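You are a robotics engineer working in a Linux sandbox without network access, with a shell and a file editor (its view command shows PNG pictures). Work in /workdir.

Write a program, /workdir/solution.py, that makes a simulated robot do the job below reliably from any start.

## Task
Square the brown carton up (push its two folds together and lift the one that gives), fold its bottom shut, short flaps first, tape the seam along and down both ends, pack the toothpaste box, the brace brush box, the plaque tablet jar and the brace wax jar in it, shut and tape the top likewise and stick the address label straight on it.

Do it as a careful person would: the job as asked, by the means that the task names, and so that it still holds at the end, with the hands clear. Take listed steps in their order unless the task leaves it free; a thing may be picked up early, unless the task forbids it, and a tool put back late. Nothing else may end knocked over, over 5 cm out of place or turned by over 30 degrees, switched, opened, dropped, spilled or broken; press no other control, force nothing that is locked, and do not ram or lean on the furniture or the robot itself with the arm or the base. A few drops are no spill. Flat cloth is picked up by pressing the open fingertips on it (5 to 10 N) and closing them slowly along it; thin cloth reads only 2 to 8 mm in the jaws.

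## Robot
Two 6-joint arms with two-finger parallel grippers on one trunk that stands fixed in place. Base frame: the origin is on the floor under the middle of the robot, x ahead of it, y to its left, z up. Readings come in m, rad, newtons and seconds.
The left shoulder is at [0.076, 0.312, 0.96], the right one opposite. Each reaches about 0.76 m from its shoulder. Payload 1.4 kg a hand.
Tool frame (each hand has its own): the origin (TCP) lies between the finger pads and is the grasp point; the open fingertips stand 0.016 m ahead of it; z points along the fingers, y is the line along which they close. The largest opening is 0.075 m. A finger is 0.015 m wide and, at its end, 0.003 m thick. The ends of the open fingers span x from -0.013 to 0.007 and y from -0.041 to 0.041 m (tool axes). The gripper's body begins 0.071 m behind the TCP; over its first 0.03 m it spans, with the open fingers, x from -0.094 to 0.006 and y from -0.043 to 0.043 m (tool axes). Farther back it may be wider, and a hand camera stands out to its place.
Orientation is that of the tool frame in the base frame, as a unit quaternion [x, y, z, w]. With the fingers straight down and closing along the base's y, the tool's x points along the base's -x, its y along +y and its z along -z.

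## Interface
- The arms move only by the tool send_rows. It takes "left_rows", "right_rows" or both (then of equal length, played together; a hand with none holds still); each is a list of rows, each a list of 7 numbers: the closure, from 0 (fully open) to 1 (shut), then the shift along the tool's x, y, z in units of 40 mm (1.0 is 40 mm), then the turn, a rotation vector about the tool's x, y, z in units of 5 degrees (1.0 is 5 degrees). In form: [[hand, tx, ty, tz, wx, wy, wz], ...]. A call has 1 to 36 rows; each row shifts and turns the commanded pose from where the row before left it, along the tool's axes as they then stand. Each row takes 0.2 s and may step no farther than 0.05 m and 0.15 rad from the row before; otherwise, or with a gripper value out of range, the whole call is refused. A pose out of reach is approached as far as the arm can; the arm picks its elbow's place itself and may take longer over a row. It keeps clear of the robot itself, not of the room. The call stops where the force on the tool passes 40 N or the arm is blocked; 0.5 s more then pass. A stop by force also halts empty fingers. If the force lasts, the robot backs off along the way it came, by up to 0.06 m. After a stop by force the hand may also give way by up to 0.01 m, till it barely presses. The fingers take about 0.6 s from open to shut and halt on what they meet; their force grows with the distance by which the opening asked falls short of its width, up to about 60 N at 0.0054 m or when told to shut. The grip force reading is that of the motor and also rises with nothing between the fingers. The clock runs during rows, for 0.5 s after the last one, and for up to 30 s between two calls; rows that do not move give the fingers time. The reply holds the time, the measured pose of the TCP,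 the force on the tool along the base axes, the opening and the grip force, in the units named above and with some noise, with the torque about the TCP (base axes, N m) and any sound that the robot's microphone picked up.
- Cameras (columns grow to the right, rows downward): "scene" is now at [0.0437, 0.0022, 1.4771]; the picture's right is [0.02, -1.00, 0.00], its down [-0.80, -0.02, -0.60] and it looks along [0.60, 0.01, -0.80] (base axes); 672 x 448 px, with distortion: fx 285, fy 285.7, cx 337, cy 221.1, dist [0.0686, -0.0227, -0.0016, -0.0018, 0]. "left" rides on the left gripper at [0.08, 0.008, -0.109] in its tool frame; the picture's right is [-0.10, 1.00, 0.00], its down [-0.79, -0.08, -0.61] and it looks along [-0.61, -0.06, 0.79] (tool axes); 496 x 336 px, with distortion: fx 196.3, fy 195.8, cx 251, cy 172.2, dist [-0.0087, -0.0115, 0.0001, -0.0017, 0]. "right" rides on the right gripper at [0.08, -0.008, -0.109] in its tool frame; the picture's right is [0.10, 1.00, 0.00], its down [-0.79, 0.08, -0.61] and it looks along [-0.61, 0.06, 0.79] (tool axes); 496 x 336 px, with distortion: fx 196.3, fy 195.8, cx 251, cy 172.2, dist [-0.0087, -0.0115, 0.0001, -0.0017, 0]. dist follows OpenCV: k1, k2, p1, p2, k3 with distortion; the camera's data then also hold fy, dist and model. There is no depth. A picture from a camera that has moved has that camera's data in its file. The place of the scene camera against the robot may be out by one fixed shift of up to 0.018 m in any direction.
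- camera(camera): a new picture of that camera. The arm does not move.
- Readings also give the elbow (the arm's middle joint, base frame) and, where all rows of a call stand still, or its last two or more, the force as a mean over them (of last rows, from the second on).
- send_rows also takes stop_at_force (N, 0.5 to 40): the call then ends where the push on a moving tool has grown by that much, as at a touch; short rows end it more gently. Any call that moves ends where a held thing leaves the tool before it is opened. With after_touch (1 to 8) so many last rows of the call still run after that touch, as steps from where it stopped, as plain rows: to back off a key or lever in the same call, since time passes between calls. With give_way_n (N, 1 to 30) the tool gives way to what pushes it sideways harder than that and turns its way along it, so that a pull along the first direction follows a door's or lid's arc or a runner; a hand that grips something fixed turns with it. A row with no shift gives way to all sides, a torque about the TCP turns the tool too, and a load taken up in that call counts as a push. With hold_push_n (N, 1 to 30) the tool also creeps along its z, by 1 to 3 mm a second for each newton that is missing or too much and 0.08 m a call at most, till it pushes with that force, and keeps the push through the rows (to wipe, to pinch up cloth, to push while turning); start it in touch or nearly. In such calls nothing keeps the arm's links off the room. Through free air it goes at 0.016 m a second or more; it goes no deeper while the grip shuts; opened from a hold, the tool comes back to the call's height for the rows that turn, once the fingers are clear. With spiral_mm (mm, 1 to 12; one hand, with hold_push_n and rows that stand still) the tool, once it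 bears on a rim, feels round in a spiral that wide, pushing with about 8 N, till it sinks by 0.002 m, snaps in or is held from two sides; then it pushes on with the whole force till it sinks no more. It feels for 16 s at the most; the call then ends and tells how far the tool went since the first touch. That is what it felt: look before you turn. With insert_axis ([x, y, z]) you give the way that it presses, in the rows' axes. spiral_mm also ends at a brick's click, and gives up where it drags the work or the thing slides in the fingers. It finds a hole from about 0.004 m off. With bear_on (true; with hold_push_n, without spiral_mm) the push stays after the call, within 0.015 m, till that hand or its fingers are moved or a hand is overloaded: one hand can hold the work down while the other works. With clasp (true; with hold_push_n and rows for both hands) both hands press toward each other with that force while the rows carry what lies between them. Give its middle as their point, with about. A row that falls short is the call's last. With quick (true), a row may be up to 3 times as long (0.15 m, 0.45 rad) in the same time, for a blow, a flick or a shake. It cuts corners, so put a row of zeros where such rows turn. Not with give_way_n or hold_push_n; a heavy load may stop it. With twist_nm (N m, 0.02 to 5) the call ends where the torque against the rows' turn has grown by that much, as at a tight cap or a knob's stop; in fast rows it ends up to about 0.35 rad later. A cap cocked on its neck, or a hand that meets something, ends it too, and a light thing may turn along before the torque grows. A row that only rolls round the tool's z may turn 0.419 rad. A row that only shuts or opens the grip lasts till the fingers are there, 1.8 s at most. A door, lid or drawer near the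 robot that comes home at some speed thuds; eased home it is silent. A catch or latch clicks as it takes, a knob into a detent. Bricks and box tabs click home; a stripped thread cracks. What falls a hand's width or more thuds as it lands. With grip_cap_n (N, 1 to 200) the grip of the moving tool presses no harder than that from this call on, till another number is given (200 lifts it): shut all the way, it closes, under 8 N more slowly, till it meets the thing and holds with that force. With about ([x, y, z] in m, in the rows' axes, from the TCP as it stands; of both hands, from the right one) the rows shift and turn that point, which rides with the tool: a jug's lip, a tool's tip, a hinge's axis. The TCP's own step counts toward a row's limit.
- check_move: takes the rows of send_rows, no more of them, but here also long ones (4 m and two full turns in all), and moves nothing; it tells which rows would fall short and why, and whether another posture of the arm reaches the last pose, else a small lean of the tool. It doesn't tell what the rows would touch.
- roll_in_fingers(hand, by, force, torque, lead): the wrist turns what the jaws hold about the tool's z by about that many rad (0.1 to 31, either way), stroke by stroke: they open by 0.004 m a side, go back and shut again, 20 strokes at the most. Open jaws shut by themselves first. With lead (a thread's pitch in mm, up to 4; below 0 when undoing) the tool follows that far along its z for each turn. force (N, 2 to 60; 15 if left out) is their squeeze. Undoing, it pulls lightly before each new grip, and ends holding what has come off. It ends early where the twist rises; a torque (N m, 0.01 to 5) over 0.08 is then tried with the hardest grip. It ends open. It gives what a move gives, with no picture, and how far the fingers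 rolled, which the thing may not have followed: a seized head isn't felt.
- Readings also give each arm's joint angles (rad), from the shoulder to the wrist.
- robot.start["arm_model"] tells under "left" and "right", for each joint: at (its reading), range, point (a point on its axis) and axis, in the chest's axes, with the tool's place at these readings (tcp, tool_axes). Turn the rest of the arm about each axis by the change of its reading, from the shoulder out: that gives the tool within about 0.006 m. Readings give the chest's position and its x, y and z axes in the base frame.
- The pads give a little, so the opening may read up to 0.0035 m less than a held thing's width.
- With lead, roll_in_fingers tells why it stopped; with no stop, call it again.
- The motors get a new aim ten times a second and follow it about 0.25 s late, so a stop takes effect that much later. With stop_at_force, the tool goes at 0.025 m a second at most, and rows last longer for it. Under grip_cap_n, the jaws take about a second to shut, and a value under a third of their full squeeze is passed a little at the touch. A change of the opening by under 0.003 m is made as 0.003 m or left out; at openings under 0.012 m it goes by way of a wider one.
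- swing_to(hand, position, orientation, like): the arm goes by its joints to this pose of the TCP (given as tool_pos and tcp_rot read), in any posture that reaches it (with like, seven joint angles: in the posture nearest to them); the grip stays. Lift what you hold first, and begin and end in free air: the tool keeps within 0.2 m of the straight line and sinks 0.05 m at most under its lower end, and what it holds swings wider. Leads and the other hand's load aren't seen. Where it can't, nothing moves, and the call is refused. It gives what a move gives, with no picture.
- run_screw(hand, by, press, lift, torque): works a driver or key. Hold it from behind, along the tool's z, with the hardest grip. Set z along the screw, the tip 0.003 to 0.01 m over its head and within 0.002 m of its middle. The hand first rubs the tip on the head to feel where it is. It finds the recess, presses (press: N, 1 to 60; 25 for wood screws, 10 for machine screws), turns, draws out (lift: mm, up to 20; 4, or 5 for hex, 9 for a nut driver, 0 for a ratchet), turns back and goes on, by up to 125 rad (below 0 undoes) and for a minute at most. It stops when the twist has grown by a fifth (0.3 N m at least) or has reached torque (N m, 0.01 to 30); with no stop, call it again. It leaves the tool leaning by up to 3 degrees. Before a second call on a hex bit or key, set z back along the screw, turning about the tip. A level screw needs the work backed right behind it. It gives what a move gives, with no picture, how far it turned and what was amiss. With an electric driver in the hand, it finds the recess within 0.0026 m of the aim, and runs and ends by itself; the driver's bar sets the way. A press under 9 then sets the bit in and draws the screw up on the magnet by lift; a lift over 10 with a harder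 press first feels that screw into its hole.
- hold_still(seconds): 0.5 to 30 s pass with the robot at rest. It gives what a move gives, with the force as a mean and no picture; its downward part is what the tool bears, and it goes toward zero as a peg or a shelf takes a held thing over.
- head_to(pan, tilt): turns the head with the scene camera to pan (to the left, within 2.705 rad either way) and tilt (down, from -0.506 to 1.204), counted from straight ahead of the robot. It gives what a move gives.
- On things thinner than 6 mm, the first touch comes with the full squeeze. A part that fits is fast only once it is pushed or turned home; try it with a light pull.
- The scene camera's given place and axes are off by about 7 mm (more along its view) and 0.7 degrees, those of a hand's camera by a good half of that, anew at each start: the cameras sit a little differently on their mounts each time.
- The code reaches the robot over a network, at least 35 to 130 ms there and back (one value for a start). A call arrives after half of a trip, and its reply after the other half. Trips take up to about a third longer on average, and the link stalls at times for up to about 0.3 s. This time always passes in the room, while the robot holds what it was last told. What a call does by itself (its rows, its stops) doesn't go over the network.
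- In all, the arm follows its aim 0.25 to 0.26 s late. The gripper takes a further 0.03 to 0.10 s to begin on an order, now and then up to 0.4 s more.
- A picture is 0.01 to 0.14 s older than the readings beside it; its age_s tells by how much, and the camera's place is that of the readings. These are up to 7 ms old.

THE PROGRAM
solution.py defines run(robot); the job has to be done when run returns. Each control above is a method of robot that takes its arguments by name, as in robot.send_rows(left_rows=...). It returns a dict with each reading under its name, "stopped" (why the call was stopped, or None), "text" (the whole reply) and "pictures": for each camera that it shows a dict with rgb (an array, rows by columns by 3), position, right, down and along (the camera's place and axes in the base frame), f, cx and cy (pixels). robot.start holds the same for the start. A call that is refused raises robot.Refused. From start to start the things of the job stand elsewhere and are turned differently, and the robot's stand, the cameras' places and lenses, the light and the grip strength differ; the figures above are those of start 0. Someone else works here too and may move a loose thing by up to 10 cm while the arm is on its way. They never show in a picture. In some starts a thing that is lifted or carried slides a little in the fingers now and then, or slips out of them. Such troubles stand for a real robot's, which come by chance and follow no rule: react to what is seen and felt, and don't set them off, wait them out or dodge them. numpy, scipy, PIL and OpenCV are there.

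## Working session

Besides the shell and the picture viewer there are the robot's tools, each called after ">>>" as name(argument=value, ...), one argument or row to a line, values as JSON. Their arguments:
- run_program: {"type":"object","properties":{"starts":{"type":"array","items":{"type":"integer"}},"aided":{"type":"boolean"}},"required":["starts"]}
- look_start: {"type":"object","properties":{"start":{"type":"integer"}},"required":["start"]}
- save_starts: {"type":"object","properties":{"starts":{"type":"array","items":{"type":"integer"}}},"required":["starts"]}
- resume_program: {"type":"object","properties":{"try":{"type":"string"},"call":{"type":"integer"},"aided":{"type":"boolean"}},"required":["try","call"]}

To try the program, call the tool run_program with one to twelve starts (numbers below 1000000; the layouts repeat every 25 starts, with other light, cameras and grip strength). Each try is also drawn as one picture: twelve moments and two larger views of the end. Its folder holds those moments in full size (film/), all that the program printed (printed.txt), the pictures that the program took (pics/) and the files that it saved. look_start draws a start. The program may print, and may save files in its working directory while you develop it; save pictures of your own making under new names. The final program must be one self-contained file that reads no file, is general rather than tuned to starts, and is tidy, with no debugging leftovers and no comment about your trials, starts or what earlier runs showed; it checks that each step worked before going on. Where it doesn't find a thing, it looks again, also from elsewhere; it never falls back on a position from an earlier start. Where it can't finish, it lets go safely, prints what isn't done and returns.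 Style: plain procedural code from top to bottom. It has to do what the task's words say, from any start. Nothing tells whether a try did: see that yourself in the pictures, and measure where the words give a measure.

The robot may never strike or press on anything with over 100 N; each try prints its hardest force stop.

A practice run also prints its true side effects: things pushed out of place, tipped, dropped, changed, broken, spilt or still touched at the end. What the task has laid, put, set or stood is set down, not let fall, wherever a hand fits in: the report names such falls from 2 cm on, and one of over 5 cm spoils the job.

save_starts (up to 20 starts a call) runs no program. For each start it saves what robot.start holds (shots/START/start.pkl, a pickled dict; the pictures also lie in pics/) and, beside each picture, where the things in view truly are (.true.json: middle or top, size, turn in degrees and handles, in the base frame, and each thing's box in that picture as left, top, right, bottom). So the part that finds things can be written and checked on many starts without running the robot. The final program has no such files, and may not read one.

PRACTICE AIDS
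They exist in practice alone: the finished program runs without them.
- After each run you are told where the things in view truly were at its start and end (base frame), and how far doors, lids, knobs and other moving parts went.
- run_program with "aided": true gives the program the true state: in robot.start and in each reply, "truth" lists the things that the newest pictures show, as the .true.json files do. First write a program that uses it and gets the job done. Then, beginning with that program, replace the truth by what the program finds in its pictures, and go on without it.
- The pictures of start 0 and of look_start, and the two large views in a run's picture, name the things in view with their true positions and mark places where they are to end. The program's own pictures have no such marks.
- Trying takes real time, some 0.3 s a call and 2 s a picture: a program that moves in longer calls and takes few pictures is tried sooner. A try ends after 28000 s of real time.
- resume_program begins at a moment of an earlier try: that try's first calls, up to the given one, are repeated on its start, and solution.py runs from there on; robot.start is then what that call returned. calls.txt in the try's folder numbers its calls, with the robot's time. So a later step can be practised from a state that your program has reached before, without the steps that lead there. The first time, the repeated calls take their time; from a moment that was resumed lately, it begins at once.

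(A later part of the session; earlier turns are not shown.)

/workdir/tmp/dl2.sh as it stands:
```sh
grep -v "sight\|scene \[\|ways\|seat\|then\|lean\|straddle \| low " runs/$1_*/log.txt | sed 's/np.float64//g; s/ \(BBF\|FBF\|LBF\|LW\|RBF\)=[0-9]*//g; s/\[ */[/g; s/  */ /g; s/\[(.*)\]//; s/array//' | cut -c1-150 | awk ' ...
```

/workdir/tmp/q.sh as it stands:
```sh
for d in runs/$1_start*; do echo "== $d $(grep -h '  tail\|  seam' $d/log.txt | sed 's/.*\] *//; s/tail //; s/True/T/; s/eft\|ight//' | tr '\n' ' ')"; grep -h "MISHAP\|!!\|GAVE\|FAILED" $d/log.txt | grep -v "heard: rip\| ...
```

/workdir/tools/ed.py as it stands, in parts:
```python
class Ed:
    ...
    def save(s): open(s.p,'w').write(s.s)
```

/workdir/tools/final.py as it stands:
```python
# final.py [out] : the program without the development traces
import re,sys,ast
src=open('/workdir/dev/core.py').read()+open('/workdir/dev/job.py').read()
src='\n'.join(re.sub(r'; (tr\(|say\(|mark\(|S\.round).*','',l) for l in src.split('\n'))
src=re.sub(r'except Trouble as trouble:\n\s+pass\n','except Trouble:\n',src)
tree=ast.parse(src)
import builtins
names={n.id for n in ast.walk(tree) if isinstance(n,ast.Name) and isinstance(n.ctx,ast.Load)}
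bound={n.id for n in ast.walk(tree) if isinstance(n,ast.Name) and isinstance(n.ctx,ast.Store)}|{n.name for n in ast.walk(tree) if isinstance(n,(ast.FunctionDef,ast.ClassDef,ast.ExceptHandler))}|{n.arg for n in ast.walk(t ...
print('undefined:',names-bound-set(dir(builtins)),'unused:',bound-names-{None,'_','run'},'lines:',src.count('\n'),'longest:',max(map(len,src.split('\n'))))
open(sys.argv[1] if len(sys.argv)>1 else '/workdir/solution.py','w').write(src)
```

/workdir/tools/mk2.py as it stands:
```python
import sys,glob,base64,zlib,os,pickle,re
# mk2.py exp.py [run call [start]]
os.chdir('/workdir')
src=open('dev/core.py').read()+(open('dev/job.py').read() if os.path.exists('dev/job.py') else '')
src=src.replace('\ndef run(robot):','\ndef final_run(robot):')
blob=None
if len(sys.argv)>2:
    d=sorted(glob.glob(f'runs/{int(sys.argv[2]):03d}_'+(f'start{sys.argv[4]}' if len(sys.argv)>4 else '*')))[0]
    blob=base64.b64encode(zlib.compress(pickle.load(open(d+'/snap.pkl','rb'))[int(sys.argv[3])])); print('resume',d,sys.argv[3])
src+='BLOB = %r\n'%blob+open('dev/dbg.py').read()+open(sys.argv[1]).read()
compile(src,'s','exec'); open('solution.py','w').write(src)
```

```bash
cd /workdir; bash tmp/dl2.sh 131 190 | grep -v "raised\|hangs\|turned \|laid\|on roll\|drawn\|scene ((\[33\|scene ((\[4[23][0-9], -27"
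```

```text
[219] DROPPED near 0.3 
[220] gun scene (([784, -240]), 159, 0, -21) 
[220] tow [670 -197 740] [0.29 0.5 -0.82] 1.0
[223] pinched [607 -163 805] 19.0 37
[224] towed [394 -282 810] 18.6 34
[229] gun scene (([618, -236]), 174, 1, 0) 
[243] gun scene (([344, -406]), 48, 1, 0) 
[244] PARKED 
[263] DROPPED out 0.9 
[264] gun scene (([652, -203]), 165, 0, -21) 
[264] topple [534 -171 822]
[266] across 57 1 [515 -178 915] 74.9 0
[267] astride [1 -2 3]
[268] gripped [532 -173 839] 57.4 52
[269] toppled [465 -305 834] 57.4 52
[274] gun scene (([577, -294]), -165, -1, 0) 
[276] gun right (([571, -300]), -171, -1, 0) [(0.88), (1.31), (1.0), 0]
[278] gun scene (([579, -294]), -165, -1, 0) 
[283] !! stopped in row 5 (right hand): the held thing left the tool; the commanded pose is now the measured one stopped in row 5 (right hand): the he
[283] MISHAP a move was cut short (stopped in row 5 (right hand): the held thing left the tool; the commanded pose is now the measured one) park_gun:1
[286] gun scene (([595, -317]), -171, -1, 0) 
[288] gun right (([596, -323]), -174, -1, 0) [(0.88), (1.31), (1.0), 0]
[290] gun scene (([595, -314]), -168, -1, 0) 
[302] gun scene (([343, -405]), 54, -1, 0) 
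[353] DROPPED back 0.1 
[354] gun scene (([471, -176]), 135, 0, 48) 
[354] topple [471 -176 884]
[356] across 36 6 [438 -163 975] 74.9 0
[357] astride [1 -1 4]
[358] gripped [465 -174 899] 34.6 53
[359] toppled [529 -350 871] 33.8 49
[364] gun scene (([537, -394]), 135, -1, 0) 
[366] gun right (([551, -397]), -132, -1, 0) [(0.88), (1.25), (1.0), 0]
[368] gun scene (([541, -389]), 141, -1, 0) 
[431] DROPPED near 0.55 
[432] gun scene (([860, -229]), 168, 0, -21) 
[432] tow [741 -204 740] [0.55 -0.15 -0.82] -1.0
[435] pinched [643 -178 795] 17.9 37
[436] towed [408 -281 819] 17.9 37
[441] gun scene (([631, -281]), -180, 0, -21) 
[441] topple [509 -281 822]
[443] across 57 3 [498 -282 919] 74.5 0
[444] astride [1 -1 3]
[445] gripped [508 -279 841] 54.0 53
[446] toppled [466 -305 830] 54.0 53
[451] gun scene (([570, -278]), -162, -1, 0) 
[453] gun right (([615, -264]), 33, -1, 0) [(0.88), (1.5), (1.0), 0]
[455] gun scene (([568, -276]), -162, -1, 0) 
[518] DROPPED near 0.45 
[519] gun scene (([690, -389]), 162, -1, 0) 
[519] draw [588 -339 797] [-132 48 0] 18
[529] gun scene (([546, -371]), 153, -1, 0) 
[531] gun right (([542, -375]), 147, -1, 0) [(0.88), (1.31), (1.0), 0]
[595] DROPPED out 0.75 
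[596] gun scene (([669, -267]), 159, 0, -21) 
[596] topple [555 -224 822]
[598] across 57 -3 [533 -216 915] 74.9 0
[599] astride [0 -1 2]
[600] gripped [551 -225 838] 55.1 53
[601] !! stopped in row 8 (right hand): the held thing left the tool; the commanded pose is now the measured one stopped in row 8 (right hand): the he
[602] toppled [466 -302 833] 0.0 36
[607] gun scene (([663, -304]), 141, 0, -21) 
[607] topple [567 -226 822]
[609] across 57 3 [544 -242 914] 74.9 0
[610] astride [-1 0 1]
[611] gripped [563 -230 842] 58.5 52
[612] toppled [465 -305 836] 56.2 51
[617] gun scene (([588, -319]), -168, -1, 0) 
[619] gun right (([589, -325]), -171, -1, 0) [(0.88), (1.31), (1.0), 0]
[677] NATURAL a move was cut short (stopped in row 5 (right hand): the held thing left the tool; the commanded pose is now the measured one) drops:214
[694] DROPPED near 0.05 
[695] gun scene (([654, -326]), 147, -1, 0) 
[695] draw [568 -252 797] [-137 -29 0] 33
[705] gun scene (([523, -304]), -180, -1, 0) 
[707] gun right (([587, -323]), -24, -1, 0) [(1.0), (1.38), (1.0), 0]
[709] gun scene (([523, -301]), -180, -1, 0) 
```

```bash
cd /workdir; python3 tools/final.py; cp solution.py tmp/clean3.py; python3 tools/mk2.py dev/e2.py; cat dev/e2.py
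```

```text
undefined: set() unused: set() lines: 2026 longest: 155
def main():
    final_run(S.robot)
```

>>> run_program(
  starts=[2402,2503,2605,2708,2811,2913,3014,3118,3219,3321,3422,3523],
)

```text
start 2402: the program ran to its end; ended at 1301 s after 545 calls; force stops 0; side effects: none; picture: runs/132_start2402/film.png
truly, at the start (base frame, m): brown carton middle [0.43, -0.012, 0.742], turned -77.0 degrees; toothpaste box middle [0.558, 0.24, 0.759], turned -90.0 degrees; brown carton inside top [0.387, -0.022, 0.813], turned -77.0 degrees; brace brush box middle [0.475, 0.24, 0.755], turned -90.0 degrees; plaque tablet jar middle [0.38, 0.28, 0.764], turned -90.0 degrees; brace wax jar middle [0.38, 0.202, 0.76], turned -90.0 degrees; address label middle [0.426, -0.485, 0.815], turned -94.0 degrees; brown carton front bottom flap middle [0.346, -0.031, 0.742], turned to 0.0 degrees (shut 90.0, open 0.0); brown carton left bottom flap middle [0.343, -0.001, 0.748], turned to 0.0 degrees (shut 90.0, open 0.0); brown carton back bottom flap middle [0.377, -0.167, 0.751], turned to 0.0 degrees (shut 90.0, open 0.0); white goods tray middle [0.46, 0.24, 0.745], turned -90.0 degrees; brown carton left wall middle [0.424, 0.017, 0.748], turned to 2.0 degrees (shut 90.0, open 0.0); brown carton back wall middle [0.461, -0.148, 0.751], turned to 178.0 degrees (shut 90.0, open 0.0); brown carton left top flap middle [0.504, 0.036, 0.748], turned to 0.0 degrees (shut 90.0, open 0.0); brown carton front top flap middle [0.514, 0.007, 0.742], turned to 0.0 degrees (shut 90.0, open 0.0); brown carton back top flap middle [0.545, -0.129, 0.751], turned to 0.0 degrees (shut 90.0, open 0.0)
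truly, at the end (base frame, m): brown carton middle [0.502, 0.046, 0.792], turned -36.0 degrees; brown carton inside top [0.461, -0.012, 0.748], turned -36.0 degrees; address label middle [0.448, -0.04, 0.845], turned 54.0 degrees; folded teal t-shirt middle [0.444, 0.482, 0.792], turned -90.0 degrees; folded teal t-shirt middle [0.445, 0.483, 0.771], turned -89.0 degrees; label feeder middle [0.457, -0.487, 0.777], turned -94.0 degrees; folded teal t-shirt middle [0.449, 0.476, 0.75], turned -91.0 degrees; red tape gun middle [0.447, -0.33, 0.769], turned 3.0 degrees; white goods tray middle [0.46, 0.24, 0.745], turned -90.0 degrees
truly, parts that move: brown carton front bottom flap turns from 90 (shut) to 0 (open) degrees: 0 at the start, -1 to 90.4 on the way, 90.1 at the end; brown carton left bottom flap turns from 90 (shut) to 0 (open) degrees: 0 at the start, 0 to 164.5 on the way, 89.8 at the end; brown carton back bottom flap turns from 90 (shut) to 0 (open) degrees: 0 at the start, -20.7 to 90.4 on the way, 90.2 at the end; brown carton left wall turns from 90 (shut) to 0 (open) degrees: 2 at the start, 2 to 135 on the way, 87.2 at the end; brown carton back wall turns from 90 (shut) to 0 (open) degrees: 178 at the start, 45 to 178 on the way, 92.8 at the end; brown carton left top flap turns from 90 (shut) to 0 (open) degrees: 0 at the start, 0 to 164.3 on the way, 90.7 at the end; brown carton front top flap turns from 90 (shut) to 0 (open) degrees: 0 at the start, -14.3 to 90.4 on the way, 90.3 at the end; brown carton back top flap turns from 90 (shut) to 0 (open) degrees: 0 at the start, -0.1 to 90.3 on the way, 90.3 at the end
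The carton is packed, taped and labelled.

start 2503: the program ran to its end; ended at 1303 s after 545 calls; force stops 0; side effects: none; picture: runs/132_start2503/film.png
truly, at the start (base frame, m): brown carton middle [0.452, 0.008, 0.742], turned -101.0 degrees; toothpaste box middle [0.608, 0.24, 0.759], turned -90.0 degrees; brown carton inside top [0.408, 0.017, 0.813], turned -101.0 degrees; brace brush box middle [0.525, 0.24, 0.755], turned -90.0 degrees; plaque tablet jar middle [0.43, 0.28, 0.764], turned -90.0 degrees; brace wax jar middle [0.43, 0.202, 0.76], turned -90.0 degrees; address label middle [0.483, -0.469, 0.815], turned -89.0 degrees; brown carton back bottom flap middle [0.341, -0.113, 0.751], turned to 0.0 degrees (shut 90.0, open 0.0); brown carton front bottom flap middle [0.367, 0.024, 0.742], turned to 0.0 degrees (shut 90.0, open 0.0); brown carton back wall middle [0.426, -0.129, 0.751], turned to 178.0 degrees (shut 90.0, open 0.0); brown carton left bottom flap middle [0.377, 0.053, 0.748], turned to 0.0 degrees (shut 90.0, open 0.0); folded teal t-shirt middle [0.494, 0.482, 0.792], turned -90.0 degrees; folded teal t-shirt middle [0.495, 0.483, 0.771], turned -89.0 degrees; brown carton left wall middle [0.458, 0.038, 0.748], turned to 2.0 degrees (shut 90.0, open 0.0); folded teal t-shirt middle [0.499, 0.476, 0.75], turned -91.0 degrees; brown carton back top flap middle [0.51, -0.146, 0.751], turned to 0.0 degrees (shut 90.0, open 0.0)
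truly, at the end (base frame, m): brown carton middle [0.516, 0.052, 0.792], turned -36.0 degrees; brown carton inside top [0.474, -0.006, 0.748], turned -36.0 degrees; address label middle [0.459, -0.034, 0.845], turned 54.0 degrees; folded teal t-shirt middle [0.494, 0.482, 0.792], turned -90.0 degrees; folded teal t-shirt middle [0.495, 0.483, 0.771], turned -89.0 degrees; label feeder middle [0.515, -0.468, 0.777], turned -89.0 degrees; folded teal t-shirt middle [0.499, 0.476, 0.75], turned -91.0 degrees; red tape gun middle [0.509, -0.323, 0.769], turned -4.0 degrees; white goods tray middle [0.51, 0.24, 0.745], turned -90.0 degrees
truly, parts that move: brown carton back bottom flap turns from 90 (shut) to 0 (open) degrees: 0 at the start, -19.9 to 90.4 on the way, 90.2 at the end; brown carton front bottom flap turns from 90 (shut) to 0 (open) degrees: 0 at the start, -0.8 to 90.4 on the way, 90.1 at the end; brown carton back wall turns from 90 (shut) to 0 (open) degrees: 178 at the start, 45 to 178 on the way, 92.8 at the end; brown carton left bottom flap turns from 90 (shut) to 0 (open) degrees: 0 at the start, 0 to 164.8 on the way, 89.8 at the end; brown carton left wall turns from 90 (shut) to 0 (open) degrees: 2 at the start, 2 to 135 on the way, 87.2 at the end; brown carton back top flap turns from 90 (shut) to 0 (open) degrees: 0 at the start, -0.6 to 90.4 on the way, 90.3 at the end; brown carton left top flap turns from 90 (shut) to 0 (open) degrees: 0 at the start, 0 to 164.2 on the way, 90.7 at the end; brown carton front top flap turns from 90 (shut) to 0 (open) degrees: 0 at the start, -15.3 to 90.4 on the way, 90.3 at the end
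The carton is packed, taped and labelled.

start 2605: the program ran to its end; ended at 1300 s after 550 calls; force stops 0; side effects: none; picture: runs/132_start2605/film.png
truly, at the start (base frame, m): brown carton middle [0.494, 0.009, 0.742], turned -80.0 degrees; toothpaste box middle [0.613, 0.25, 0.759], turned -91.0 degrees; brown carton inside top [0.45, 0.001, 0.813], turned -80.0 degrees; brace brush box middle [0.53, 0.252, 0.755], turned -91.0 degrees; plaque tablet jar middle [0.436, 0.294, 0.764], turned -91.0 degrees; brace wax jar middle [0.434, 0.216, 0.76], turned -91.0 degrees; address label middle [0.503, -0.472, 0.815], turned -94.0 degrees; brown carton front bottom flap middle [0.409, -0.007, 0.742], turned to 0.0 degrees (shut 90.0, open 0.0); brown carton back bottom flap middle [0.434, -0.144, 0.751], turned to 0.0 degrees (shut 90.0, open 0.0); brown carton left bottom flap middle [0.407, 0.024, 0.748], turned to 0.0 degrees (shut 90.0, open 0.0); folded teal t-shirt middle [0.494, 0.482, 0.792], turned -90.0 degrees; folded teal t-shirt middle [0.495, 0.483, 0.771], turned -89.0 degrees; folded teal t-shirt middle [0.499, 0.476, 0.75], turned -91.0 degrees; brown carton left wall middle [0.488, 0.039, 0.748], turned to 2.0 degrees (shut 90.0, open 0.0); brown carton back wall middle [0.519, -0.128, 0.751], turned to 178.0 degrees (shut 90.0, open 0.0); red tape gun middle [0.502, -0.303, 0.769], turned -2.0 degrees
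truly, at the end (base frame, m): brown carton middle [0.512, 0.064, 0.792], turned -36.0 degrees; brown carton inside top [0.47, 0.006, 0.748], turned -36.0 degrees; address label middle [0.452, -0.021, 0.845], turned 54.0 degrees; folded teal t-shirt middle [0.494, 0.482, 0.792], turned -90.0 degrees; folded teal t-shirt middle [0.495, 0.483, 0.771], turned -89.0 degrees; folded teal t-shirt middle [0.499, 0.476, 0.75], turned -91.0 degrees; label feeder middle [0.535, -0.474, 0.777], turned -94.0 degrees; red tape gun middle [0.502, -0.306, 0.769], turned -3.0 degrees; white goods tray middle [0.515, 0.253, 0.745], turned -91.0 degrees
truly, parts that move: brown carton front bottom flap turns from 90 (shut) to 0 (open) degrees: 0 at the start, -0.7 to 90.3 on the way, 90 at the end; brown carton back bottom flap turns from 90 (shut) to 0 (open) degrees: 0 at the start, -19.7 to 90.4 on the way, 90.2 at the end; brown carton left bottom flap turns from 90 (shut) to 0 (open) degrees: 0 at the start, 0 to 164.1 on the way, 89.8 at the end; brown carton left wall turns from 90 (shut) to 0 (open) degrees: 2 at the start, 2 to 135 on the way, 87.3 at the end; brown carton back wall turns from 90 (shut) to 0 (open) degrees: 178 at the start, 45 to 178 on the way, 92.7 at the end; brown carton left top flap turns from 90 (shut) to 0 (open) degrees: 0 at the start, 0 to 163.7 on the way, 90.4 at the end; brown carton front top flap turns from 90 (shut) to 0 (open) degrees: 0 at the start, -15.5 to 90.4 on the way, 90.3 at the end; brown carton back top flap turns from 90 (shut) to 0 (open) degrees: 0 at the start, -0.9 to 90.4 on the way, 90.3 at the end
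The carton is packed, taped and labelled.

start 2708: the program ran to its end; ended at 1270 s after 532 calls; force stops 0; side effects: none; picture: runs/132_start2708/film.png
truly, at the start (base frame, m): brown carton middle [0.458, 0.038, 0.742], turned -72.0 degrees; toothpaste box middle [0.608, 0.29, 0.759], turned -90.0 degrees; brown carton inside top [0.415, 0.024, 0.813], turned -72.0 degrees; brace brush box middle [0.525, 0.29, 0.755], turned -90.0 degrees; plaque tablet jar middle [0.43, 0.33, 0.764], turned -90.0 degrees; brace wax jar middle [0.43, 0.252, 0.76], turned -90.0 degrees; address label middle [0.531, -0.434, 0.815], turned -83.0 degrees; brown carton back bottom flap middle [0.418, -0.122, 0.751], turned to 0.0 degrees (shut 90.0, open 0.0); brown carton front bottom flap middle [0.375, 0.012, 0.742], turned to 0.0 degrees (shut 90.0, open 0.0); brown carton left bottom flap middle [0.37, 0.042, 0.748], turned to 0.0 degrees (shut 90.0, open 0.0); folded teal t-shirt middle [0.494, 0.532, 0.792], turned -90.0 degrees; brown carton back wall middle [0.5, -0.095, 0.751], turned to 178.0 degrees (shut 90.0, open 0.0); folded teal t-shirt middle [0.495, 0.533, 0.771], turned -89.0 degrees; brown carton left wall middle [0.449, 0.067, 0.748], turned to 2.0 degrees (shut 90.0, open 0.0); folded teal t-shirt middle [0.499, 0.526, 0.75], turned -91.0 degrees; brown carton back top flap middle [0.583, -0.069, 0.751], turned to 0.0 degrees (shut 90.0, open 0.0)
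truly, at the end (base frame, m): brown carton middle [0.492, 0.071, 0.792], turned -35.0 degrees; brown carton inside top [0.451, 0.013, 0.748], turned -35.0 degrees; address label middle [0.435, -0.015, 0.845], turned 55.0 degrees; folded teal t-shirt middle [0.494, 0.532, 0.792], turned -90.0 degrees; folded teal t-shirt middle [0.495, 0.533, 0.771], turned -89.0 degrees; folded teal t-shirt middle [0.499, 0.526, 0.75], turned -91.0 degrees; label feeder middle [0.563, -0.43, 0.777], turned -83.0 degrees; white goods tray middle [0.51, 0.29, 0.745], turned -90.0 degrees; red tape gun middle [0.506, -0.281, 0.769], turned 1.0 degrees
truly, parts that move: brown carton back bottom flap turns from 90 (shut) to 0 (open) degrees: 0 at the start, -19.8 to 90.4 on the way, 90.2 at the end; brown carton front bottom flap turns from 90 (shut) to 0 (open) degrees: 0 at the start, -0.7 to 90.4 on the way, 90.1 at the end; brown carton left bottom flap turns from 90 (shut) to 0 (open) degrees: 0 at the start, 0 to 164.8 on the way, 89.7 at the end; brown carton back wall turns from 90 (shut) to 0 (open) degrees: 178 at the start, 45 to 178 on the way, 92.8 at the end; brown carton left wall turns from 90 (shut) to 0 (open) degrees: 2 at the start, 2 to 135 on the way, 87.2 at the end; brown carton back top flap turns from 90 (shut) to 0 (open) degrees: 0 at the start, -0.7 to 90.3 on the way, 90.3 at the end; brown carton left top flap turns from 90 (shut) to 0 (open) degrees: 0 at the start, 0 to 163.9 on the way, 90 at the end; brown carton front top flap turns from 90 (shut) to 0 (open) degrees: 0 at the start, -15.8 to 90.3 on the way, 90.3 at the end
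The carton is packed, taped and labelled.

start 2811: the program ran to its end; ended at 1276 s after 543 calls; force stops 0; side effects: none; picture: runs/132_start2811/film.png
truly, at the start (base frame, m): brown carton middle [0.465, 0.02, 0.742], turned -90.0 degrees; toothpaste box middle [0.558, 0.24, 0.759], turned -90.0 degrees; brown carton inside top [0.42, 0.02, 0.813], turned -90.0 degrees; brace brush box middle [0.475, 0.24, 0.755], turned -90.0 degrees; plaque tablet jar middle [0.38, 0.28, 0.764], turned -90.0 degrees; brace wax jar middle [0.38, 0.202, 0.76], turned -90.0 degrees; address label middle [0.421, -0.47, 0.815], turned -96.0 degrees; brown carton back bottom flap middle [0.379, -0.12, 0.751], turned to 0.0 degrees (shut 90.0, open 0.0); folded teal t-shirt middle [0.444, 0.482, 0.792], turned -90.0 degrees; brown carton front bottom flap middle [0.379, 0.02, 0.742], turned to 0.0 degrees (shut 90.0, open 0.0); brown carton left bottom flap middle [0.383, 0.05, 0.748], turned to 0.0 degrees (shut 90.0, open 0.0); folded teal t-shirt middle [0.445, 0.483, 0.771], turned -89.0 degrees; brown carton back wall middle [0.465, -0.12, 0.751], turned to 178.0 degrees (shut 90.0, open 0.0); folded teal t-shirt middle [0.449, 0.476, 0.75], turned -91.0 degrees; brown carton left wall middle [0.465, 0.05, 0.748], turned to 2.0 degrees (shut 90.0, open 0.0); red tape gun middle [0.454, -0.288, 0.769], turned 7.0 degrees
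truly, at the end (base frame, m): brown carton middle [0.515, 0.051, 0.792], turned -36.0 degrees; brown carton inside top [0.473, -0.007, 0.748], turned -36.0 degrees; address label middle [0.461, -0.037, 0.845], turned 54.0 degrees; folded teal t-shirt middle [0.444, 0.482, 0.792], turned -90.0 degrees; folded teal t-shirt middle [0.445, 0.483, 0.771], turned -89.0 degrees; label feeder middle [0.453, -0.473, 0.777], turned -96.0 degrees; folded teal t-shirt middle [0.449, 0.476, 0.75], turned -91.0 degrees; red tape gun middle [0.452, -0.294, 0.769], turned 6.0 degrees; white goods tray middle [0.46, 0.24, 0.745], turned -90.0 degrees
truly, parts that move: brown carton back bottom flap turns from 90 (shut) to 0 (open) degrees: 0 at the start, -21.5 to 90.4 on the way, 90.2 at the end; brown carton front bottom flap turns from 90 (shut) to 0 (open) degrees: 0 at the start, -0.2 to 90.4 on the way, 90 at the end; brown carton left bottom flap turns from 90 (shut) to 0 (open) degrees: 0 at the start, 0 to 164.8 on the way, 89.8 at the end; brown carton back wall turns from 90 (shut) to 0 (open) degrees: 178 at the start, 45 to 178 on the way, 92.8 at the end; brown carton left wall turns from 90 (shut) to 0 (open) degrees: 2 at the start, 2 to 135 on the way, 87.2 at the end; brown carton left top flap turns from 90 (shut) to 0 (open) degrees: 0 at the start, 0 to 163.8 on the way, 90.5 at the end; brown carton front top flap turns from 90 (shut) to 0 (open) degrees: 0 at the start, -16.5 to 90.4 on the way, 90.3 at the end; brown carton back top flap turns from 90 (shut) to 0 (open) degrees: 0 at the start, -0.3 to 90.3 on the way, 90.2 at the end
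The carton is packed, taped and labelled.

start 2913: the program ran to its end; ended at 1401 s after 588 calls; force stops 0; side effects: none; picture: runs/132_start2913/film.png
truly, at the start (base frame, m): brown carton middle [0.471, -0.002, 0.742], turned -81.0 degrees; toothpaste box middle [0.608, 0.24, 0.759], turned -90.0 degrees; brown carton inside top [0.427, -0.009, 0.813], turned -81.0 degrees; brace brush box middle [0.525, 0.24, 0.755], turned -90.0 degrees; plaque tablet jar middle [0.43, 0.28, 0.764], turned -90.0 degrees; brace wax jar middle [0.43, 0.202, 0.76], turned -90.0 degrees; address label middle [0.412, -0.482, 0.815], turned -91.0 degrees; brown carton front bottom flap middle [0.386, -0.016, 0.742], turned to 0.0 degrees (shut 90.0, open 0.0); brown carton left bottom flap middle [0.385, 0.015, 0.748], turned to 0.0 degrees (shut 90.0, open 0.0); brown carton back bottom flap middle [0.407, -0.154, 0.751], turned to 0.0 degrees (shut 90.0, open 0.0); folded teal t-shirt middle [0.494, 0.482, 0.792], turned -90.0 degrees; brown carton left wall middle [0.467, 0.027, 0.748], turned to 2.0 degrees (shut 90.0, open 0.0); folded teal t-shirt middle [0.495, 0.483, 0.771], turned -89.0 degrees; brown carton back wall middle [0.493, -0.141, 0.751], turned to 178.0 degrees (shut 90.0, open 0.0); folded teal t-shirt middle [0.499, 0.476, 0.75], turned -91.0 degrees; brown carton left top flap middle [0.548, 0.04, 0.748], turned to 0.0 degrees (shut 90.0, open 0.0)
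truly, at the end (base frame, m): brown carton middle [0.487, 0.046, 0.792], turned -35.0 degrees; brown carton inside top [0.446, -0.013, 0.748], turned -35.0 degrees; address label middle [0.431, -0.039, 0.845], turned 55.0 degrees; label feeder middle [0.444, -0.483, 0.777], turned -91.0 degrees; folded teal t-shirt middle [0.494, 0.482, 0.792], turned -90.0 degrees; folded teal t-shirt middle [0.495, 0.483, 0.771], turned -89.0 degrees; folded teal t-shirt middle [0.499, 0.476, 0.75], turned -91.0 degrees; red tape gun middle [0.481, -0.31, 0.769], turned 3.0 degrees; white goods tray middle [0.51, 0.24, 0.745], turned -90.0 degrees
truly, parts that move: brown carton front bottom flap turns from 90 (shut) to 0 (open) degrees: 0 at the start, -3.3 to 90.4 on the way, 90 at the end; brown carton left bottom flap turns from 90 (shut) to 0 (open) degrees: 0 at the start, 0 to 163.1 on the way, 89.7 at the end; brown carton back bottom flap turns from 90 (shut) to 0 (open) degrees: 0 at the start, -20.3 to 90.4 on the way, 90.2 at the end; brown carton left wall turns from 90 (shut) to 0 (open) degrees: 2 at the start, 2 to 135 on the way, 87.2 at the end; brown carton back wall turns from 90 (shut) to 0 (open) degrees: 178 at the start, 45 to 178 on the way, 92.8 at the end; brown carton left top flap turns from 90 (shut) to 0 (open) degrees: 0 at the start, 0 to 164 on the way, 90.4 at the end; brown carton front top flap turns from 90 (shut) to 0 (open) degrees: 0 at the start, -18.7 to 90.4 on the way, 90.3 at the end; brown carton back top flap turns from 90 (shut) to 0 (open) degrees: 0 at the start, -0.6 to 90.3 on the way, 90.3 at the end
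The carton is packed, taped and labelled.

start 3014: the program ran to its end; ended at 1291 s after 545 calls; force stops 0; side effects: none; picture: runs/132_start3014/film.png
truly, at the start (base frame, m): brown carton middle [0.505, 0.009, 0.742], turned -85.0 degrees; toothpaste box middle [0.658, 0.24, 0.759], turned -90.0 degrees; brown carton inside top [0.46, 0.005, 0.813], turned -85.0 degrees; brace brush box middle [0.575, 0.24, 0.755], turned -90.0 degrees; plaque tablet jar middle [0.48, 0.28, 0.764], turned -90.0 degrees; brace wax jar middle [0.48, 0.202, 0.76], turned -90.0 degrees; address label middle [0.507, -0.484, 0.815], turned -94.0 degrees; brown carton back bottom flap middle [0.431, -0.138, 0.751], turned to 0.0 degrees (shut 90.0, open 0.0); brown carton front bottom flap middle [0.419, 0.001, 0.742], turned to 0.0 degrees (shut 90.0, open 0.0); brown carton left bottom flap middle [0.42, 0.032, 0.748], turned to 0.0 degrees (shut 90.0, open 0.0); brown carton back wall middle [0.517, -0.13, 0.751], turned to 178.0 degrees (shut 90.0, open 0.0); brown carton left wall middle [0.502, 0.039, 0.748], turned to 2.0 degrees (shut 90.0, open 0.0); brown carton back top flap middle [0.603, -0.123, 0.751], turned to 0.0 degrees (shut 90.0, open 0.0); folded teal t-shirt middle [0.544, 0.482, 0.792], turned -90.0 degrees; folded teal t-shirt middle [0.545, 0.483, 0.771], turned -89.0 degrees; brown carton front top flap middle [0.591, 0.017, 0.742], turned to 0.0 degrees (shut 90.0, open 0.0)
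truly, at the end (base frame, m): brown carton middle [0.507, 0.047, 0.792], turned -37.0 degrees; brown carton inside top [0.464, -0.011, 0.748], turned -37.0 degrees; address label middle [0.449, -0.039, 0.845], turned 53.0 degrees; folded teal t-shirt middle [0.544, 0.482, 0.792], turned -90.0 degrees; folded teal t-shirt middle [0.545, 0.483, 0.771], turned -89.0 degrees; label feeder middle [0.539, -0.486, 0.777], turned -94.0 degrees; folded teal t-shirt middle [0.549, 0.476, 0.75], turned -91.0 degrees
truly, parts that move: brown carton back bottom flap turns from 90 (shut) to 0 (open) degrees: 0 at the start, -19.7 to 90.4 on the way, 90.2 at the end; brown carton front bottom flap turns from 90 (shut) to 0 (open) degrees: 0 at the start, -1.5 to 90.4 on the way, 90.1 at the end; brown carton left bottom flap turns from 90 (shut) to 0 (open) degrees: 0 at the start, 0 to 164 on the way, 89.8 at the end; brown carton back wall turns from 90 (shut) to 0 (open) degrees: 178 at the start, 45 to 178 on the way, 92.8 at the end; brown carton left wall turns from 90 (shut) to 0 (open) degrees: 2 at the start, 2 to 135 on the way, 87.2 at the end; brown carton back top flap turns from 90 (shut) to 0 (open) degrees: 0 at the start, -0.9 to 90.4 on the way, 90.3 at the end; brown carton front top flap turns from 90 (shut) to 0 (open) degrees: 0 at the start, -16.5 to 90.4 on the way, 90.3 at the end; brown carton left top flap turns from 90 (shut) to 0 (open) degrees: 0 at the start, 0 to 164.4 on the way, 90.2 at the end
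The carton is packed, taped and labelled.

start 3118: the program ran to its end; ended at 662 s after 283 calls; force stops 0; side effects: pk paste is still touched; picture: runs/132_start3118/film.png
truly, at the start (base frame, m): toothpaste box middle [0.665, 0.252, 0.759], turned -92.0 degrees; brown carton inside top [0.463, 0.02, 0.813], turned -91.0 degrees; brace brush box middle [0.582, 0.255, 0.755], turned -92.0 degrees; plaque tablet jar middle [0.488, 0.297, 0.764], turned -92.0 degrees; brace wax jar middle [0.486, 0.219, 0.76], turned -92.0 degrees; address label middle [0.548, -0.487, 0.815], turned -85.0 degrees; brown carton back bottom flap middle [0.419, -0.12, 0.751], turned to 0.0 degrees (shut 90.0, open 0.0); brown carton front bottom flap middle [0.421, 0.02, 0.742], turned to 0.0 degrees (shut 90.0, open 0.0); brown carton left bottom flap middle [0.426, 0.05, 0.748], turned to 0.0 degrees (shut 90.0, open 0.0); brown carton back wall middle [0.506, -0.121, 0.751], turned to 178.0 degrees (shut 90.0, open 0.0); brown carton left wall middle [0.508, 0.049, 0.748], turned to 2.0 degrees (shut 90.0, open 0.0); brown carton back top flap middle [0.592, -0.122, 0.751], turned to 0.0 degrees (shut 90.0, open 0.0); brown carton front top flap middle [0.594, 0.018, 0.742], turned to 0.0 degrees (shut 90.0, open 0.0); brown carton left top flap middle [0.591, 0.048, 0.748], turned to 0.0 degrees (shut 90.0, open 0.0); folded teal t-shirt middle [0.544, 0.482, 0.792], turned -90.0 degrees; folded teal t-shirt middle [0.545, 0.483, 0.771], turned -89.0 degrees
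truly, at the end (base frame, m): brown carton middle [0.534, -0.289, 0.038], turned -126.0 degrees; toothpaste box middle [0.405, -0.017, 0.904], turned -125.0 degrees; brace brush box middle [0.582, 0.255, 0.755], turned -92.0 degrees; plaque tablet jar middle [0.488, 0.297, 0.764], turned -92.0 degrees; brace wax jar middle [0.486, 0.22, 0.76], turned -92.0 degrees; address label middle [0.548, -0.487, 0.815], turned -85.0 degrees; red tape gun middle [0.446, -0.346, 0.769], turned 65.0 degrees; white goods tray middle [0.567, 0.255, 0.745], turned -92.0 degrees; label feeder middle [0.579, -0.484, 0.777], turned -85.0 degrees
truly, parts that move: brown carton back bottom flap turns from 90 (shut) to 0 (open) degrees: 0 at the start, -19.7 to 90.4 on the way, 90.3 at the end; brown carton front bottom flap turns from 90 (shut) to 0 (open) degrees: 0 at the start, -0.8 to 90.4 on the way, 90.2 at the end; brown carton left bottom flap turns from 90 (shut) to 0 (open) degrees: 0 at the start, 0 to 164.5 on the way, 90 at the end; brown carton back wall turns from 90 (shut) to 0 (open) degrees: 178 at the start, 45 to 178 on the way, 92.8 at the end; brown carton left wall turns from 90 (shut) to 0 (open) degrees: 2 at the start, 2 to 135 on the way, 87.2 at the end; brown carton back top flap turns from 90 (shut) to 0 (open) degrees: 0 at the start, -0.2 to 3.1 on the way, 0.7 at the end; brown carton front top flap turns from 90 (shut) to 0 (open) degrees: 0 at the start, -15.1 to 4.7 on the way, -0.6 at the end; brown carton left top flap turns from 90 (shut) to 0 (open) degrees: 0 at the start, 0 to 0 on the way, -0 at the end
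[283] FAILED TypeError("can't multiply sequence by non-int of type 'numpy.bool'") ['main:2117', 'final_run:2013', 'attempt:1981', 'let_go:1959']

start 3219: the program ran to its end; ended at 1322 s after 567 calls; force stops 0; side effects: none; picture: runs/132_start3219/film.png
truly, at the start (base frame, m): brown carton middle [0.371, -0.003, 0.742], turned -84.0 degrees; toothpaste box middle [0.508, 0.24, 0.759], turned -90.0 degrees; brown carton inside top [0.327, -0.008, 0.813], turned -84.0 degrees; brace brush box middle [0.425, 0.24, 0.755], turned -90.0 degrees; plaque tablet jar middle [0.33, 0.28, 0.764], turned -90.0 degrees; brace wax jar middle [0.33, 0.202, 0.76], turned -90.0 degrees; address label middle [0.409, -0.491, 0.815], turned -92.0 degrees; label feeder middle [0.441, -0.492, 0.777], turned -92.0 degrees; white goods tray middle [0.41, 0.24, 0.745], turned -90.0 degrees; red tape gun middle [0.393, -0.344, 0.769], turned -2.0 degrees; brown carton left wall middle [0.368, 0.027, 0.748], turned to 2.0 degrees (shut 90.0, open 0.0); brown carton left bottom flap middle [0.286, 0.019, 0.748], turned to 0.0 degrees (shut 90.0, open 0.0); brown carton left top flap middle [0.45, 0.035, 0.748], turned to 0.0 degrees (shut 90.0, open 0.0); brown carton front bottom flap middle [0.285, -0.012, 0.742], turned to 0.0 degrees (shut 90.0, open 0.0); brown carton front top flap middle [0.457, 0.005, 0.742], turned to 0.0 degrees (shut 90.0, open 0.0); folded teal t-shirt middle [0.394, 0.482, 0.792], turned -90.0 degrees
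truly, at the end (base frame, m): brown carton middle [0.486, 0.044, 0.792], turned -35.0 degrees; brown carton inside top [0.444, -0.014, 0.748], turned -35.0 degrees; address label middle [0.428, -0.043, 0.845], turned 54.0 degrees; folded teal t-shirt middle [0.394, 0.482, 0.792], turned -90.0 degrees; folded teal t-shirt middle [0.395, 0.483, 0.771], turned -89.0 degrees; folded teal t-shirt middle [0.399, 0.476, 0.75], turned -91.0 degrees; label feeder middle [0.441, -0.492, 0.777], turned -92.0 degrees; red tape gun middle [0.394, -0.343, 0.769], turned -3.0 degrees; white goods tray middle [0.41, 0.24, 0.745], turned -90.0 degrees
truly, parts that move: brown carton left wall turns from 90 (shut) to 0 (open) degrees: 2 at the start, 2 to 135 on the way, 87.2 at the end; brown carton left bottom flap turns from 90 (shut) to 0 (open) degrees: 0 at the start, 0 to 165.1 on the way, 89.9 at the end; brown carton left top flap turns from 90 (shut) to 0 (open) degrees: 0 at the start, 0 to 164.3 on the way, 90.7 at the end; brown carton front bottom flap turns from 90 (shut) to 0 (open) degrees: 0 at the start, -0.3 to 90.4 on the way, 90.1 at the end; brown carton front top flap turns from 90 (shut) to 0 (open) degrees: 0 at the start, -15.4 to 90.4 on the way, 90.3 at the end; brown carton right bottom flap turns from 90 (shut) to 0 (open) degrees: -0 at the start, -0 to 165 on the way, 89.7 at the end; brown carton back bottom flap turns from 90 (shut) to 0 (open) degrees: 0 at the start, -21.7 to 90.4 on the way, 90.2 at the end; brown carton right wall turns from 90 (shut) to 0 (open) degrees: 2 at the start, 2 to 135 on the way, 87.2 at the end
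The carton is packed, taped and labelled.

start 3321: the program ran to its end; ended at 1286 s after 543 calls; force stops 0; side effects: none; picture: runs/132_start3321/film.png
truly, at the start (base frame, m): brown carton middle [0.479, -0.009, 0.742], turned -76.0 degrees; toothpaste box middle [0.607, 0.251, 0.759], turned -89.0 degrees; brown carton inside top [0.436, -0.02, 0.813], turned -76.0 degrees; brace brush box middle [0.524, 0.25, 0.755], turned -89.0 degrees; plaque tablet jar middle [0.428, 0.288, 0.764], turned -89.0 degrees; brace wax jar middle [0.43, 0.21, 0.76], turned -89.0 degrees; address label middle [0.476, -0.485, 0.815], turned -92.0 degrees; brown carton front bottom flap middle [0.395, -0.031, 0.742], turned to 0.0 degrees (shut 90.0, open 0.0); brown carton left bottom flap middle [0.392, -0.001, 0.748], turned to 0.0 degrees (shut 90.0, open 0.0); brown carton back bottom flap middle [0.43, -0.166, 0.751], turned to 0.0 degrees (shut 90.0, open 0.0); folded teal t-shirt middle [0.494, 0.482, 0.792], turned -90.0 degrees; folded teal t-shirt middle [0.495, 0.483, 0.771], turned -89.0 degrees; brown carton left wall middle [0.471, 0.02, 0.748], turned to 2.0 degrees (shut 90.0, open 0.0); folded teal t-shirt middle [0.499, 0.476, 0.75], turned -91.0 degrees; brown carton back wall middle [0.513, -0.145, 0.751], turned to 178.0 degrees (shut 90.0, open 0.0); brown carton left top flap middle [0.551, 0.04, 0.748], turned to 0.0 degrees (shut 90.0, open 0.0)
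truly, at the end (base frame, m): brown carton middle [0.512, 0.06, 0.792], turned -36.0 degrees; brown carton inside top [0.469, 0.003, 0.748], turned -36.0 degrees; address label middle [0.455, -0.027, 0.845], turned 53.0 degrees; folded teal t-shirt middle [0.494, 0.482, 0.792], turned -90.0 degrees; folded teal t-shirt middle [0.495, 0.483, 0.771], turned -89.0 degrees; label feeder middle [0.507, -0.486, 0.777], turned -92.0 degrees; folded teal t-shirt middle [0.499, 0.476, 0.75], turned -91.0 degrees; red tape gun middle [0.536, -0.325, 0.769], turned 2.0 degrees; white goods tray middle [0.509, 0.249, 0.745], turned -89.0 degrees
truly, parts that move: brown carton front bottom flap turns from 90 (shut) to 0 (open) degrees: 0 at the start, -1.6 to 90.4 on the way, 90 at the end; brown carton left bottom flap turns from 90 (shut) to 0 (open) degrees: 0 at the start, 0 to 164.7 on the way, 89.8 at the end; brown carton back bottom flap turns from 90 (shut) to 0 (open) degrees: 0 at the start, -19.2 to 90.4 on the way, 90.2 at the end; brown carton left wall turns from 90 (shut) to 0 (open) degrees: 2 at the start, 2 to 135 on the way, 87.2 at the end; brown carton back wall turns from 90 (shut) to 0 (open) degrees: 178 at the start, 45 to 178 on the way, 92.8 at the end; brown carton left top flap turns from 90 (shut) to 0 (open) degrees: 0 at the start, 0 to 163.4 on the way, 90.4 at the end; brown carton front top flap turns from 90 (shut) to 0 (open) degrees: 0 at the start, -14.1 to 90.3 on the way, 90.3 at the end; brown carton back top flap turns from 90 (shut) to 0 (open) degrees: 0 at the start, -1.1 to 90.4 on the way, 90.3 at the end
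The carton is packed, taped and labelled.

start 3422: the program ran to its end; ended at 1423 s after 729 calls; force stops 0; side effects: none; picture: runs/132_start3422/film.png
truly, at the start (base frame, m): toothpaste box middle [0.609, 0.254, 0.759], turned -92.0 degrees; brown carton inside top [0.47, 0.02, 0.813], turned -90.0 degrees; brace brush box middle [0.526, 0.256, 0.755], turned -92.0 degrees; plaque tablet jar middle [0.432, 0.299, 0.764], turned -92.0 degrees; brace wax jar middle [0.43, 0.221, 0.76], turned -92.0 degrees; address label middle [0.386, -0.479, 0.815], turned -88.0 degrees; label feeder middle [0.418, -0.477, 0.777], turned -88.0 degrees; folded teal t-shirt middle [0.494, 0.482, 0.792], turned -90.0 degrees; folded teal t-shirt middle [0.495, 0.483, 0.771], turned -89.0 degrees; folded teal t-shirt middle [0.499, 0.476, 0.75], turned -91.0 degrees; red tape gun middle [0.535, -0.304, 0.769], turned 5.0 degrees; brown carton right bottom flap middle [0.433, -0.15, 0.744], turned to -0.0 degrees (shut 90.0, open 0.0); brown carton back bottom flap middle [0.429, -0.12, 0.751], turned to 0.0 degrees (shut 90.0, open 0.0)
truly, at the end (base frame, m): brown carton middle [0.425, -0.049, 0.861], turned -35.0 degrees; toothpaste box middle [0.609, 0.254, 0.759], turned -92.0 degrees; brown carton inside top [0.466, 0.01, 0.906], turned -35.0 degrees; brace brush box middle [0.526, 0.256, 0.755], turned -92.0 degrees; plaque tablet jar middle [0.432, 0.299, 0.764], turned -92.0 degrees; brace wax jar middle [0.43, 0.221, 0.76], turned -92.0 degrees; address label middle [0.386, -0.479, 0.815], turned -88.0 degrees; label feeder middle [0.418, -0.477, 0.777], turned -88.0 degrees; folded teal t-shirt middle [0.494, 0.482, 0.792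], turned -90.0 degrees; folded teal t-shirt middle [0.495, 0.483, 0.771], turned -89.0 degrees; red tape gun middle [0.468, -0.305, 0.767], turned 148.0 degrees; folded teal t-shirt middle [0.499, 0.476, 0.75], turned -91.0 degrees; white goods tray middle [0.511, 0.257, 0.745], turned -92.0 degrees; brown carton left wall middle [0.386, 0.067, 0.861], turned to 87.2 degrees (shut 90.0, open 0.0)
truly, parts that move: brown carton right bottom flap turns from 90 (shut) to 0 (open) degrees: -0 at the start, -0 to 164.4 on the way, 91.1 at the end; brown carton back bottom flap turns from 90 (shut) to 0 (open) degrees: 0 at the start, -19 to 90.4 on the way, 90.4 at the end; brown carton left bottom flap turns from 90 (shut) to 0 (open) degrees: 0 at the start, 0 to 165 on the way, 90.9 at the end; brown carton front bottom flap turns from 90 (shut) to 0 (open) degrees: 0 at the start, -0.6 to 90.4 on the way, 90.3 at the end; brown carton left wall turns from 90 (shut) to 0 (open) degrees: 2 at the start, 2 to 135 on the way, 87.2 at the end; brown carton left top flap turns from 90 (shut) to 0 (open) degrees: 0 at the start, 0 to 0 on the way, 0 at the end; brown carton back wall turns from 90 (shut) to 0 (open) degrees: 178 at the start, 45 to 178 on the way, 92.8 at the end; brown carton front top flap turns from 90 (shut) to 0 (open) degrees: 0 at the start, -3.3 to 3.6 on the way, 0.5 at the end
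Stopped because the tape gun cannot be fetched. Not done: packing it, shutting and taping its top, labelling it.

start 3523: the program ran to its end; ended at 1322 s after 554 calls; force stops 0; side effects: none; picture: runs/132_start3523/film.png
truly, at the start (base frame, m): toothpaste box middle [0.608, 0.29, 0.759], turned -90.0 degrees; brown carton inside top [0.466, 0.065, 0.813], turned -93.0 degrees; brace brush box middle [0.525, 0.29, 0.755], turned -90.0 degrees; plaque tablet jar middle [0.43, 0.33, 0.764], turned -90.0 degrees; brace wax jar middle [0.43, 0.252, 0.76], turned -90.0 degrees; address label middle [0.469, -0.433, 0.815], turned -95.0 degrees; brown carton back bottom flap middle [0.418, -0.073, 0.751], turned to 0.0 degrees (shut 90.0, open 0.0); brown carton front bottom flap middle [0.424, 0.066, 0.742], turned to 0.0 degrees (shut 90.0, open 0.0); brown carton left bottom flap middle [0.429, 0.096, 0.748], turned to 0.0 degrees (shut 90.0, open 0.0); brown carton back wall middle [0.504, -0.077, 0.751], turned to 178.0 degrees (shut 90.0, open 0.0); folded teal t-shirt middle [0.494, 0.532, 0.792], turned -90.0 degrees; folded teal t-shirt middle [0.495, 0.533, 0.771], turned -89.0 degrees; brown carton left wall middle [0.512, 0.093, 0.748], turned to 2.0 degrees (shut 90.0, open 0.0); folded teal t-shirt middle [0.499, 0.526, 0.75], turned -91.0 degrees; brown carton back top flap middle [0.59, -0.081, 0.751], turned to 0.0 degrees (shut 90.0, open 0.0); red tape gun middle [0.528, -0.262, 0.769], turned 4.0 degrees
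truly, at the end (base frame, m): brown carton middle [0.503, 0.075, 0.792], turned -36.0 degrees; brown carton inside top [0.461, 0.017, 0.748], turned -36.0 degrees; address label middle [0.448, -0.011, 0.845], turned 54.0 degrees; folded teal t-shirt middle [0.494, 0.532, 0.792], turned -90.0 degrees; folded teal t-shirt middle [0.495, 0.533, 0.771], turned -89.0 degrees; label feeder middle [0.501, -0.436, 0.777], turned -95.0 degrees; folded teal t-shirt middle [0.499, 0.526, 0.75], turned -91.0 degrees; white goods tray middle [0.51, 0.29, 0.745], turned -90.0 degrees; red tape gun middle [0.524, -0.269, 0.769], turned 2.0 degrees
truly, parts that move: brown carton back bottom flap turns from 90 (shut) to 0 (open) degrees: 0 at the start, -21.5 to 90.4 on the way, 90.2 at the end; brown carton front bottom flap turns from 90 (shut) to 0 (open) degrees: 0 at the start, -1 to 90.4 on the way, 90 at the end; brown carton left bottom flap turns from 90 (shut) to 0 (open) degrees: 0 at the start, 0 to 165.3 on the way, 89.8 at the end; brown carton back wall turns from 90 (shut) to 0 (open) degrees: 178 at the start, 45 to 178 on the way, 92.8 at the end; brown carton left wall turns from 90 (shut) to 0 (open) degrees: 2 at the start, 2 to 135 on the way, 87.2 at the end; brown carton back top flap turns from 90 (shut) to 0 (open) degrees: 0 at the start, -0.7 to 90.3 on the way, 90.2 at the end; brown carton left top flap turns from 90 (shut) to 0 (open) degrees: 0 at the start, 0 to 164.9 on the way, 90.7 at the end; brown carton front top flap turns from 90 (shut) to 0 (open) degrees: 0 at the start, -14.7 to 90.4 on the way, 90.3 at the end
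The carton is packed, taped and labelled.
```

```bash
cd /workdir; bash tmp/q.sh 132 8
```

```text
== runs/132_start2402     
== runs/132_start2503     
== runs/132_start2605     
== runs/132_start2708     
== runs/132_start2811     
== runs/132_start2913     
[115] MISHAP the short flaps do not bend fold_short_flaps:1365 break_short_creases:1354
[353] MISHAP the plaque tablet jar was missed pack:1837 pick:1794
== runs/132_start3014     
== runs/132_start3118   
[282] !!  heard: thud, thud, thud
[283] MISHAP the carton has moved pack:1838 put_in:1816
[283] FAILED TypeError("can't multiply sequence by non-int of type 'numpy.bool'") ['main:2117', 'final_run:2013', 'attempt:1981', 'let_go:1959']
== runs/132_start3219     
[57] !!  left hand out of reach, approached as far as the arm can: row 5 (row 5: the arm would meet the robot's body; short by 0.003 m and 0.0 rad)
[332] MISHAP the brace wax jar was missed pack:1837 pick:1794
[457] !! stopped in row 5 (right hand): the held thing left the tool; the commanded pose is now the measured one stopped in row 5 (right hand): the held thing left the to
[457] MISHAP a move was cut short (stopped in row 5 (right hand): the held thing left the tool; the commanded pose is now the measured one) tape:1626 lift_gun:888
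== runs/132_start3321     
== runs/132_start3422   
[219] !! stopped in row 24 (right hand): the held thing left the tool; the commanded pose is now the measured one heard: thud / stopped in row 24 (right hand): the held t
[221] MISHAP after the strip
[348] MISHAP the tape gun cannot be fetched park_gun:1098
[475] MISHAP the tape gun cannot be fetched park_gun:1098
[602] MISHAP the tape gun cannot be fetched park_gun:1098
[729] MISHAP the tape gun cannot be fetched park_gun:1098
[729] GAVE UP the tape gun cannot be fetched
== runs/132_start3523     
```

```bash
cd /workdir && tail -14 runs/132_start3118/log.txt | cut -c1-200; ls runs/132_start3118/pics | grep png | tail -4
```

```text
[263] hang
[264] down
[268]   scene ['37/66', '-7/26', '35/64', '35/64', '31/60'] 0.67
[273]   sight left 61/0.65/134 [-1  0  1] [-0.  -0.1  0.2] [1 0]
[273]   sight right 55/0.65/133 [-1  0 -1] [ 0.1 -0.3 -0.1] [0 0]
[273] MARK stand [461  18] yaw 9.5 skew 86.9 [-2 -1  2  0] err  
[276]   item [669 261 740] 267 1.02 [125  36  30]
[278] at [1 2 5]
[279] held 38
[282] !!  heard: thud, thud, thud
[283]   sight left 15/0.06/17 [ 3 -1  0] [-0.1 -0.2 -0. ] [-1  0]
[283] MISHAP the carton has moved pack:1838 put_in:1816
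[283] then
[283] FAILED TypeError("can't multiply sequence by non-int of type 'numpy.bool'") ['main:2117', 'final_run:2013', 'attempt:1981', 'let_go:1959']
310_right.png
312_scene.png
314_left.png
321_left.png
```

```bash
cd /workdir && ls runs/132_start3118/film; tail -12 runs/132_start3118/calls.txt | cut -c1-250; python3 - <<'E'
from PIL import Image
import glob
fs=sorted(glob.glob('runs/132_start3118/film/*.png'))[-4:]+['runs/132_start3118/pics/'+n for n in ('312_scene.png','321_left.png')]
print(fs)
W=Image.new('RGB',(1500,680))
for i,f in enumerate(fs): W.paste(Image.open(f).convert('RGB').resize((500,340)),(i%3*500,i//3*340))
W.save('tmp/m.png')
E
```

```text
00_0s.png
01_37s.png
02_63s.png
03_95s.png
04_133s.png
05_204s.png
06_271s.png
07_385s.png
08_460s.png
09_525s.png
10_602s.png
11_662s.png
272 636.8 s camera
273 640.3 s send_rows
274 640.6 s camera
275 645.3 s send_rows
276 645.4 s camera
277 646.9 s send_rows
278 648.7 s send_rows
279 652.6 s send_rows
280 653.9 s send_rows
281 656.9 s send_rows
282 662.1 s send_rows
283 662.2 s camera
['runs/132_start3118/film/08_460s.png', 'runs/132_start3118/film/09_525s.png', 'runs/132_start3118/film/10_602s.png', 'runs/132_start3118/film/11_662s.png', 'runs/132_start3118/pics/312_scene.png', 'runs/132_start3118/pics/321_left.png']
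```

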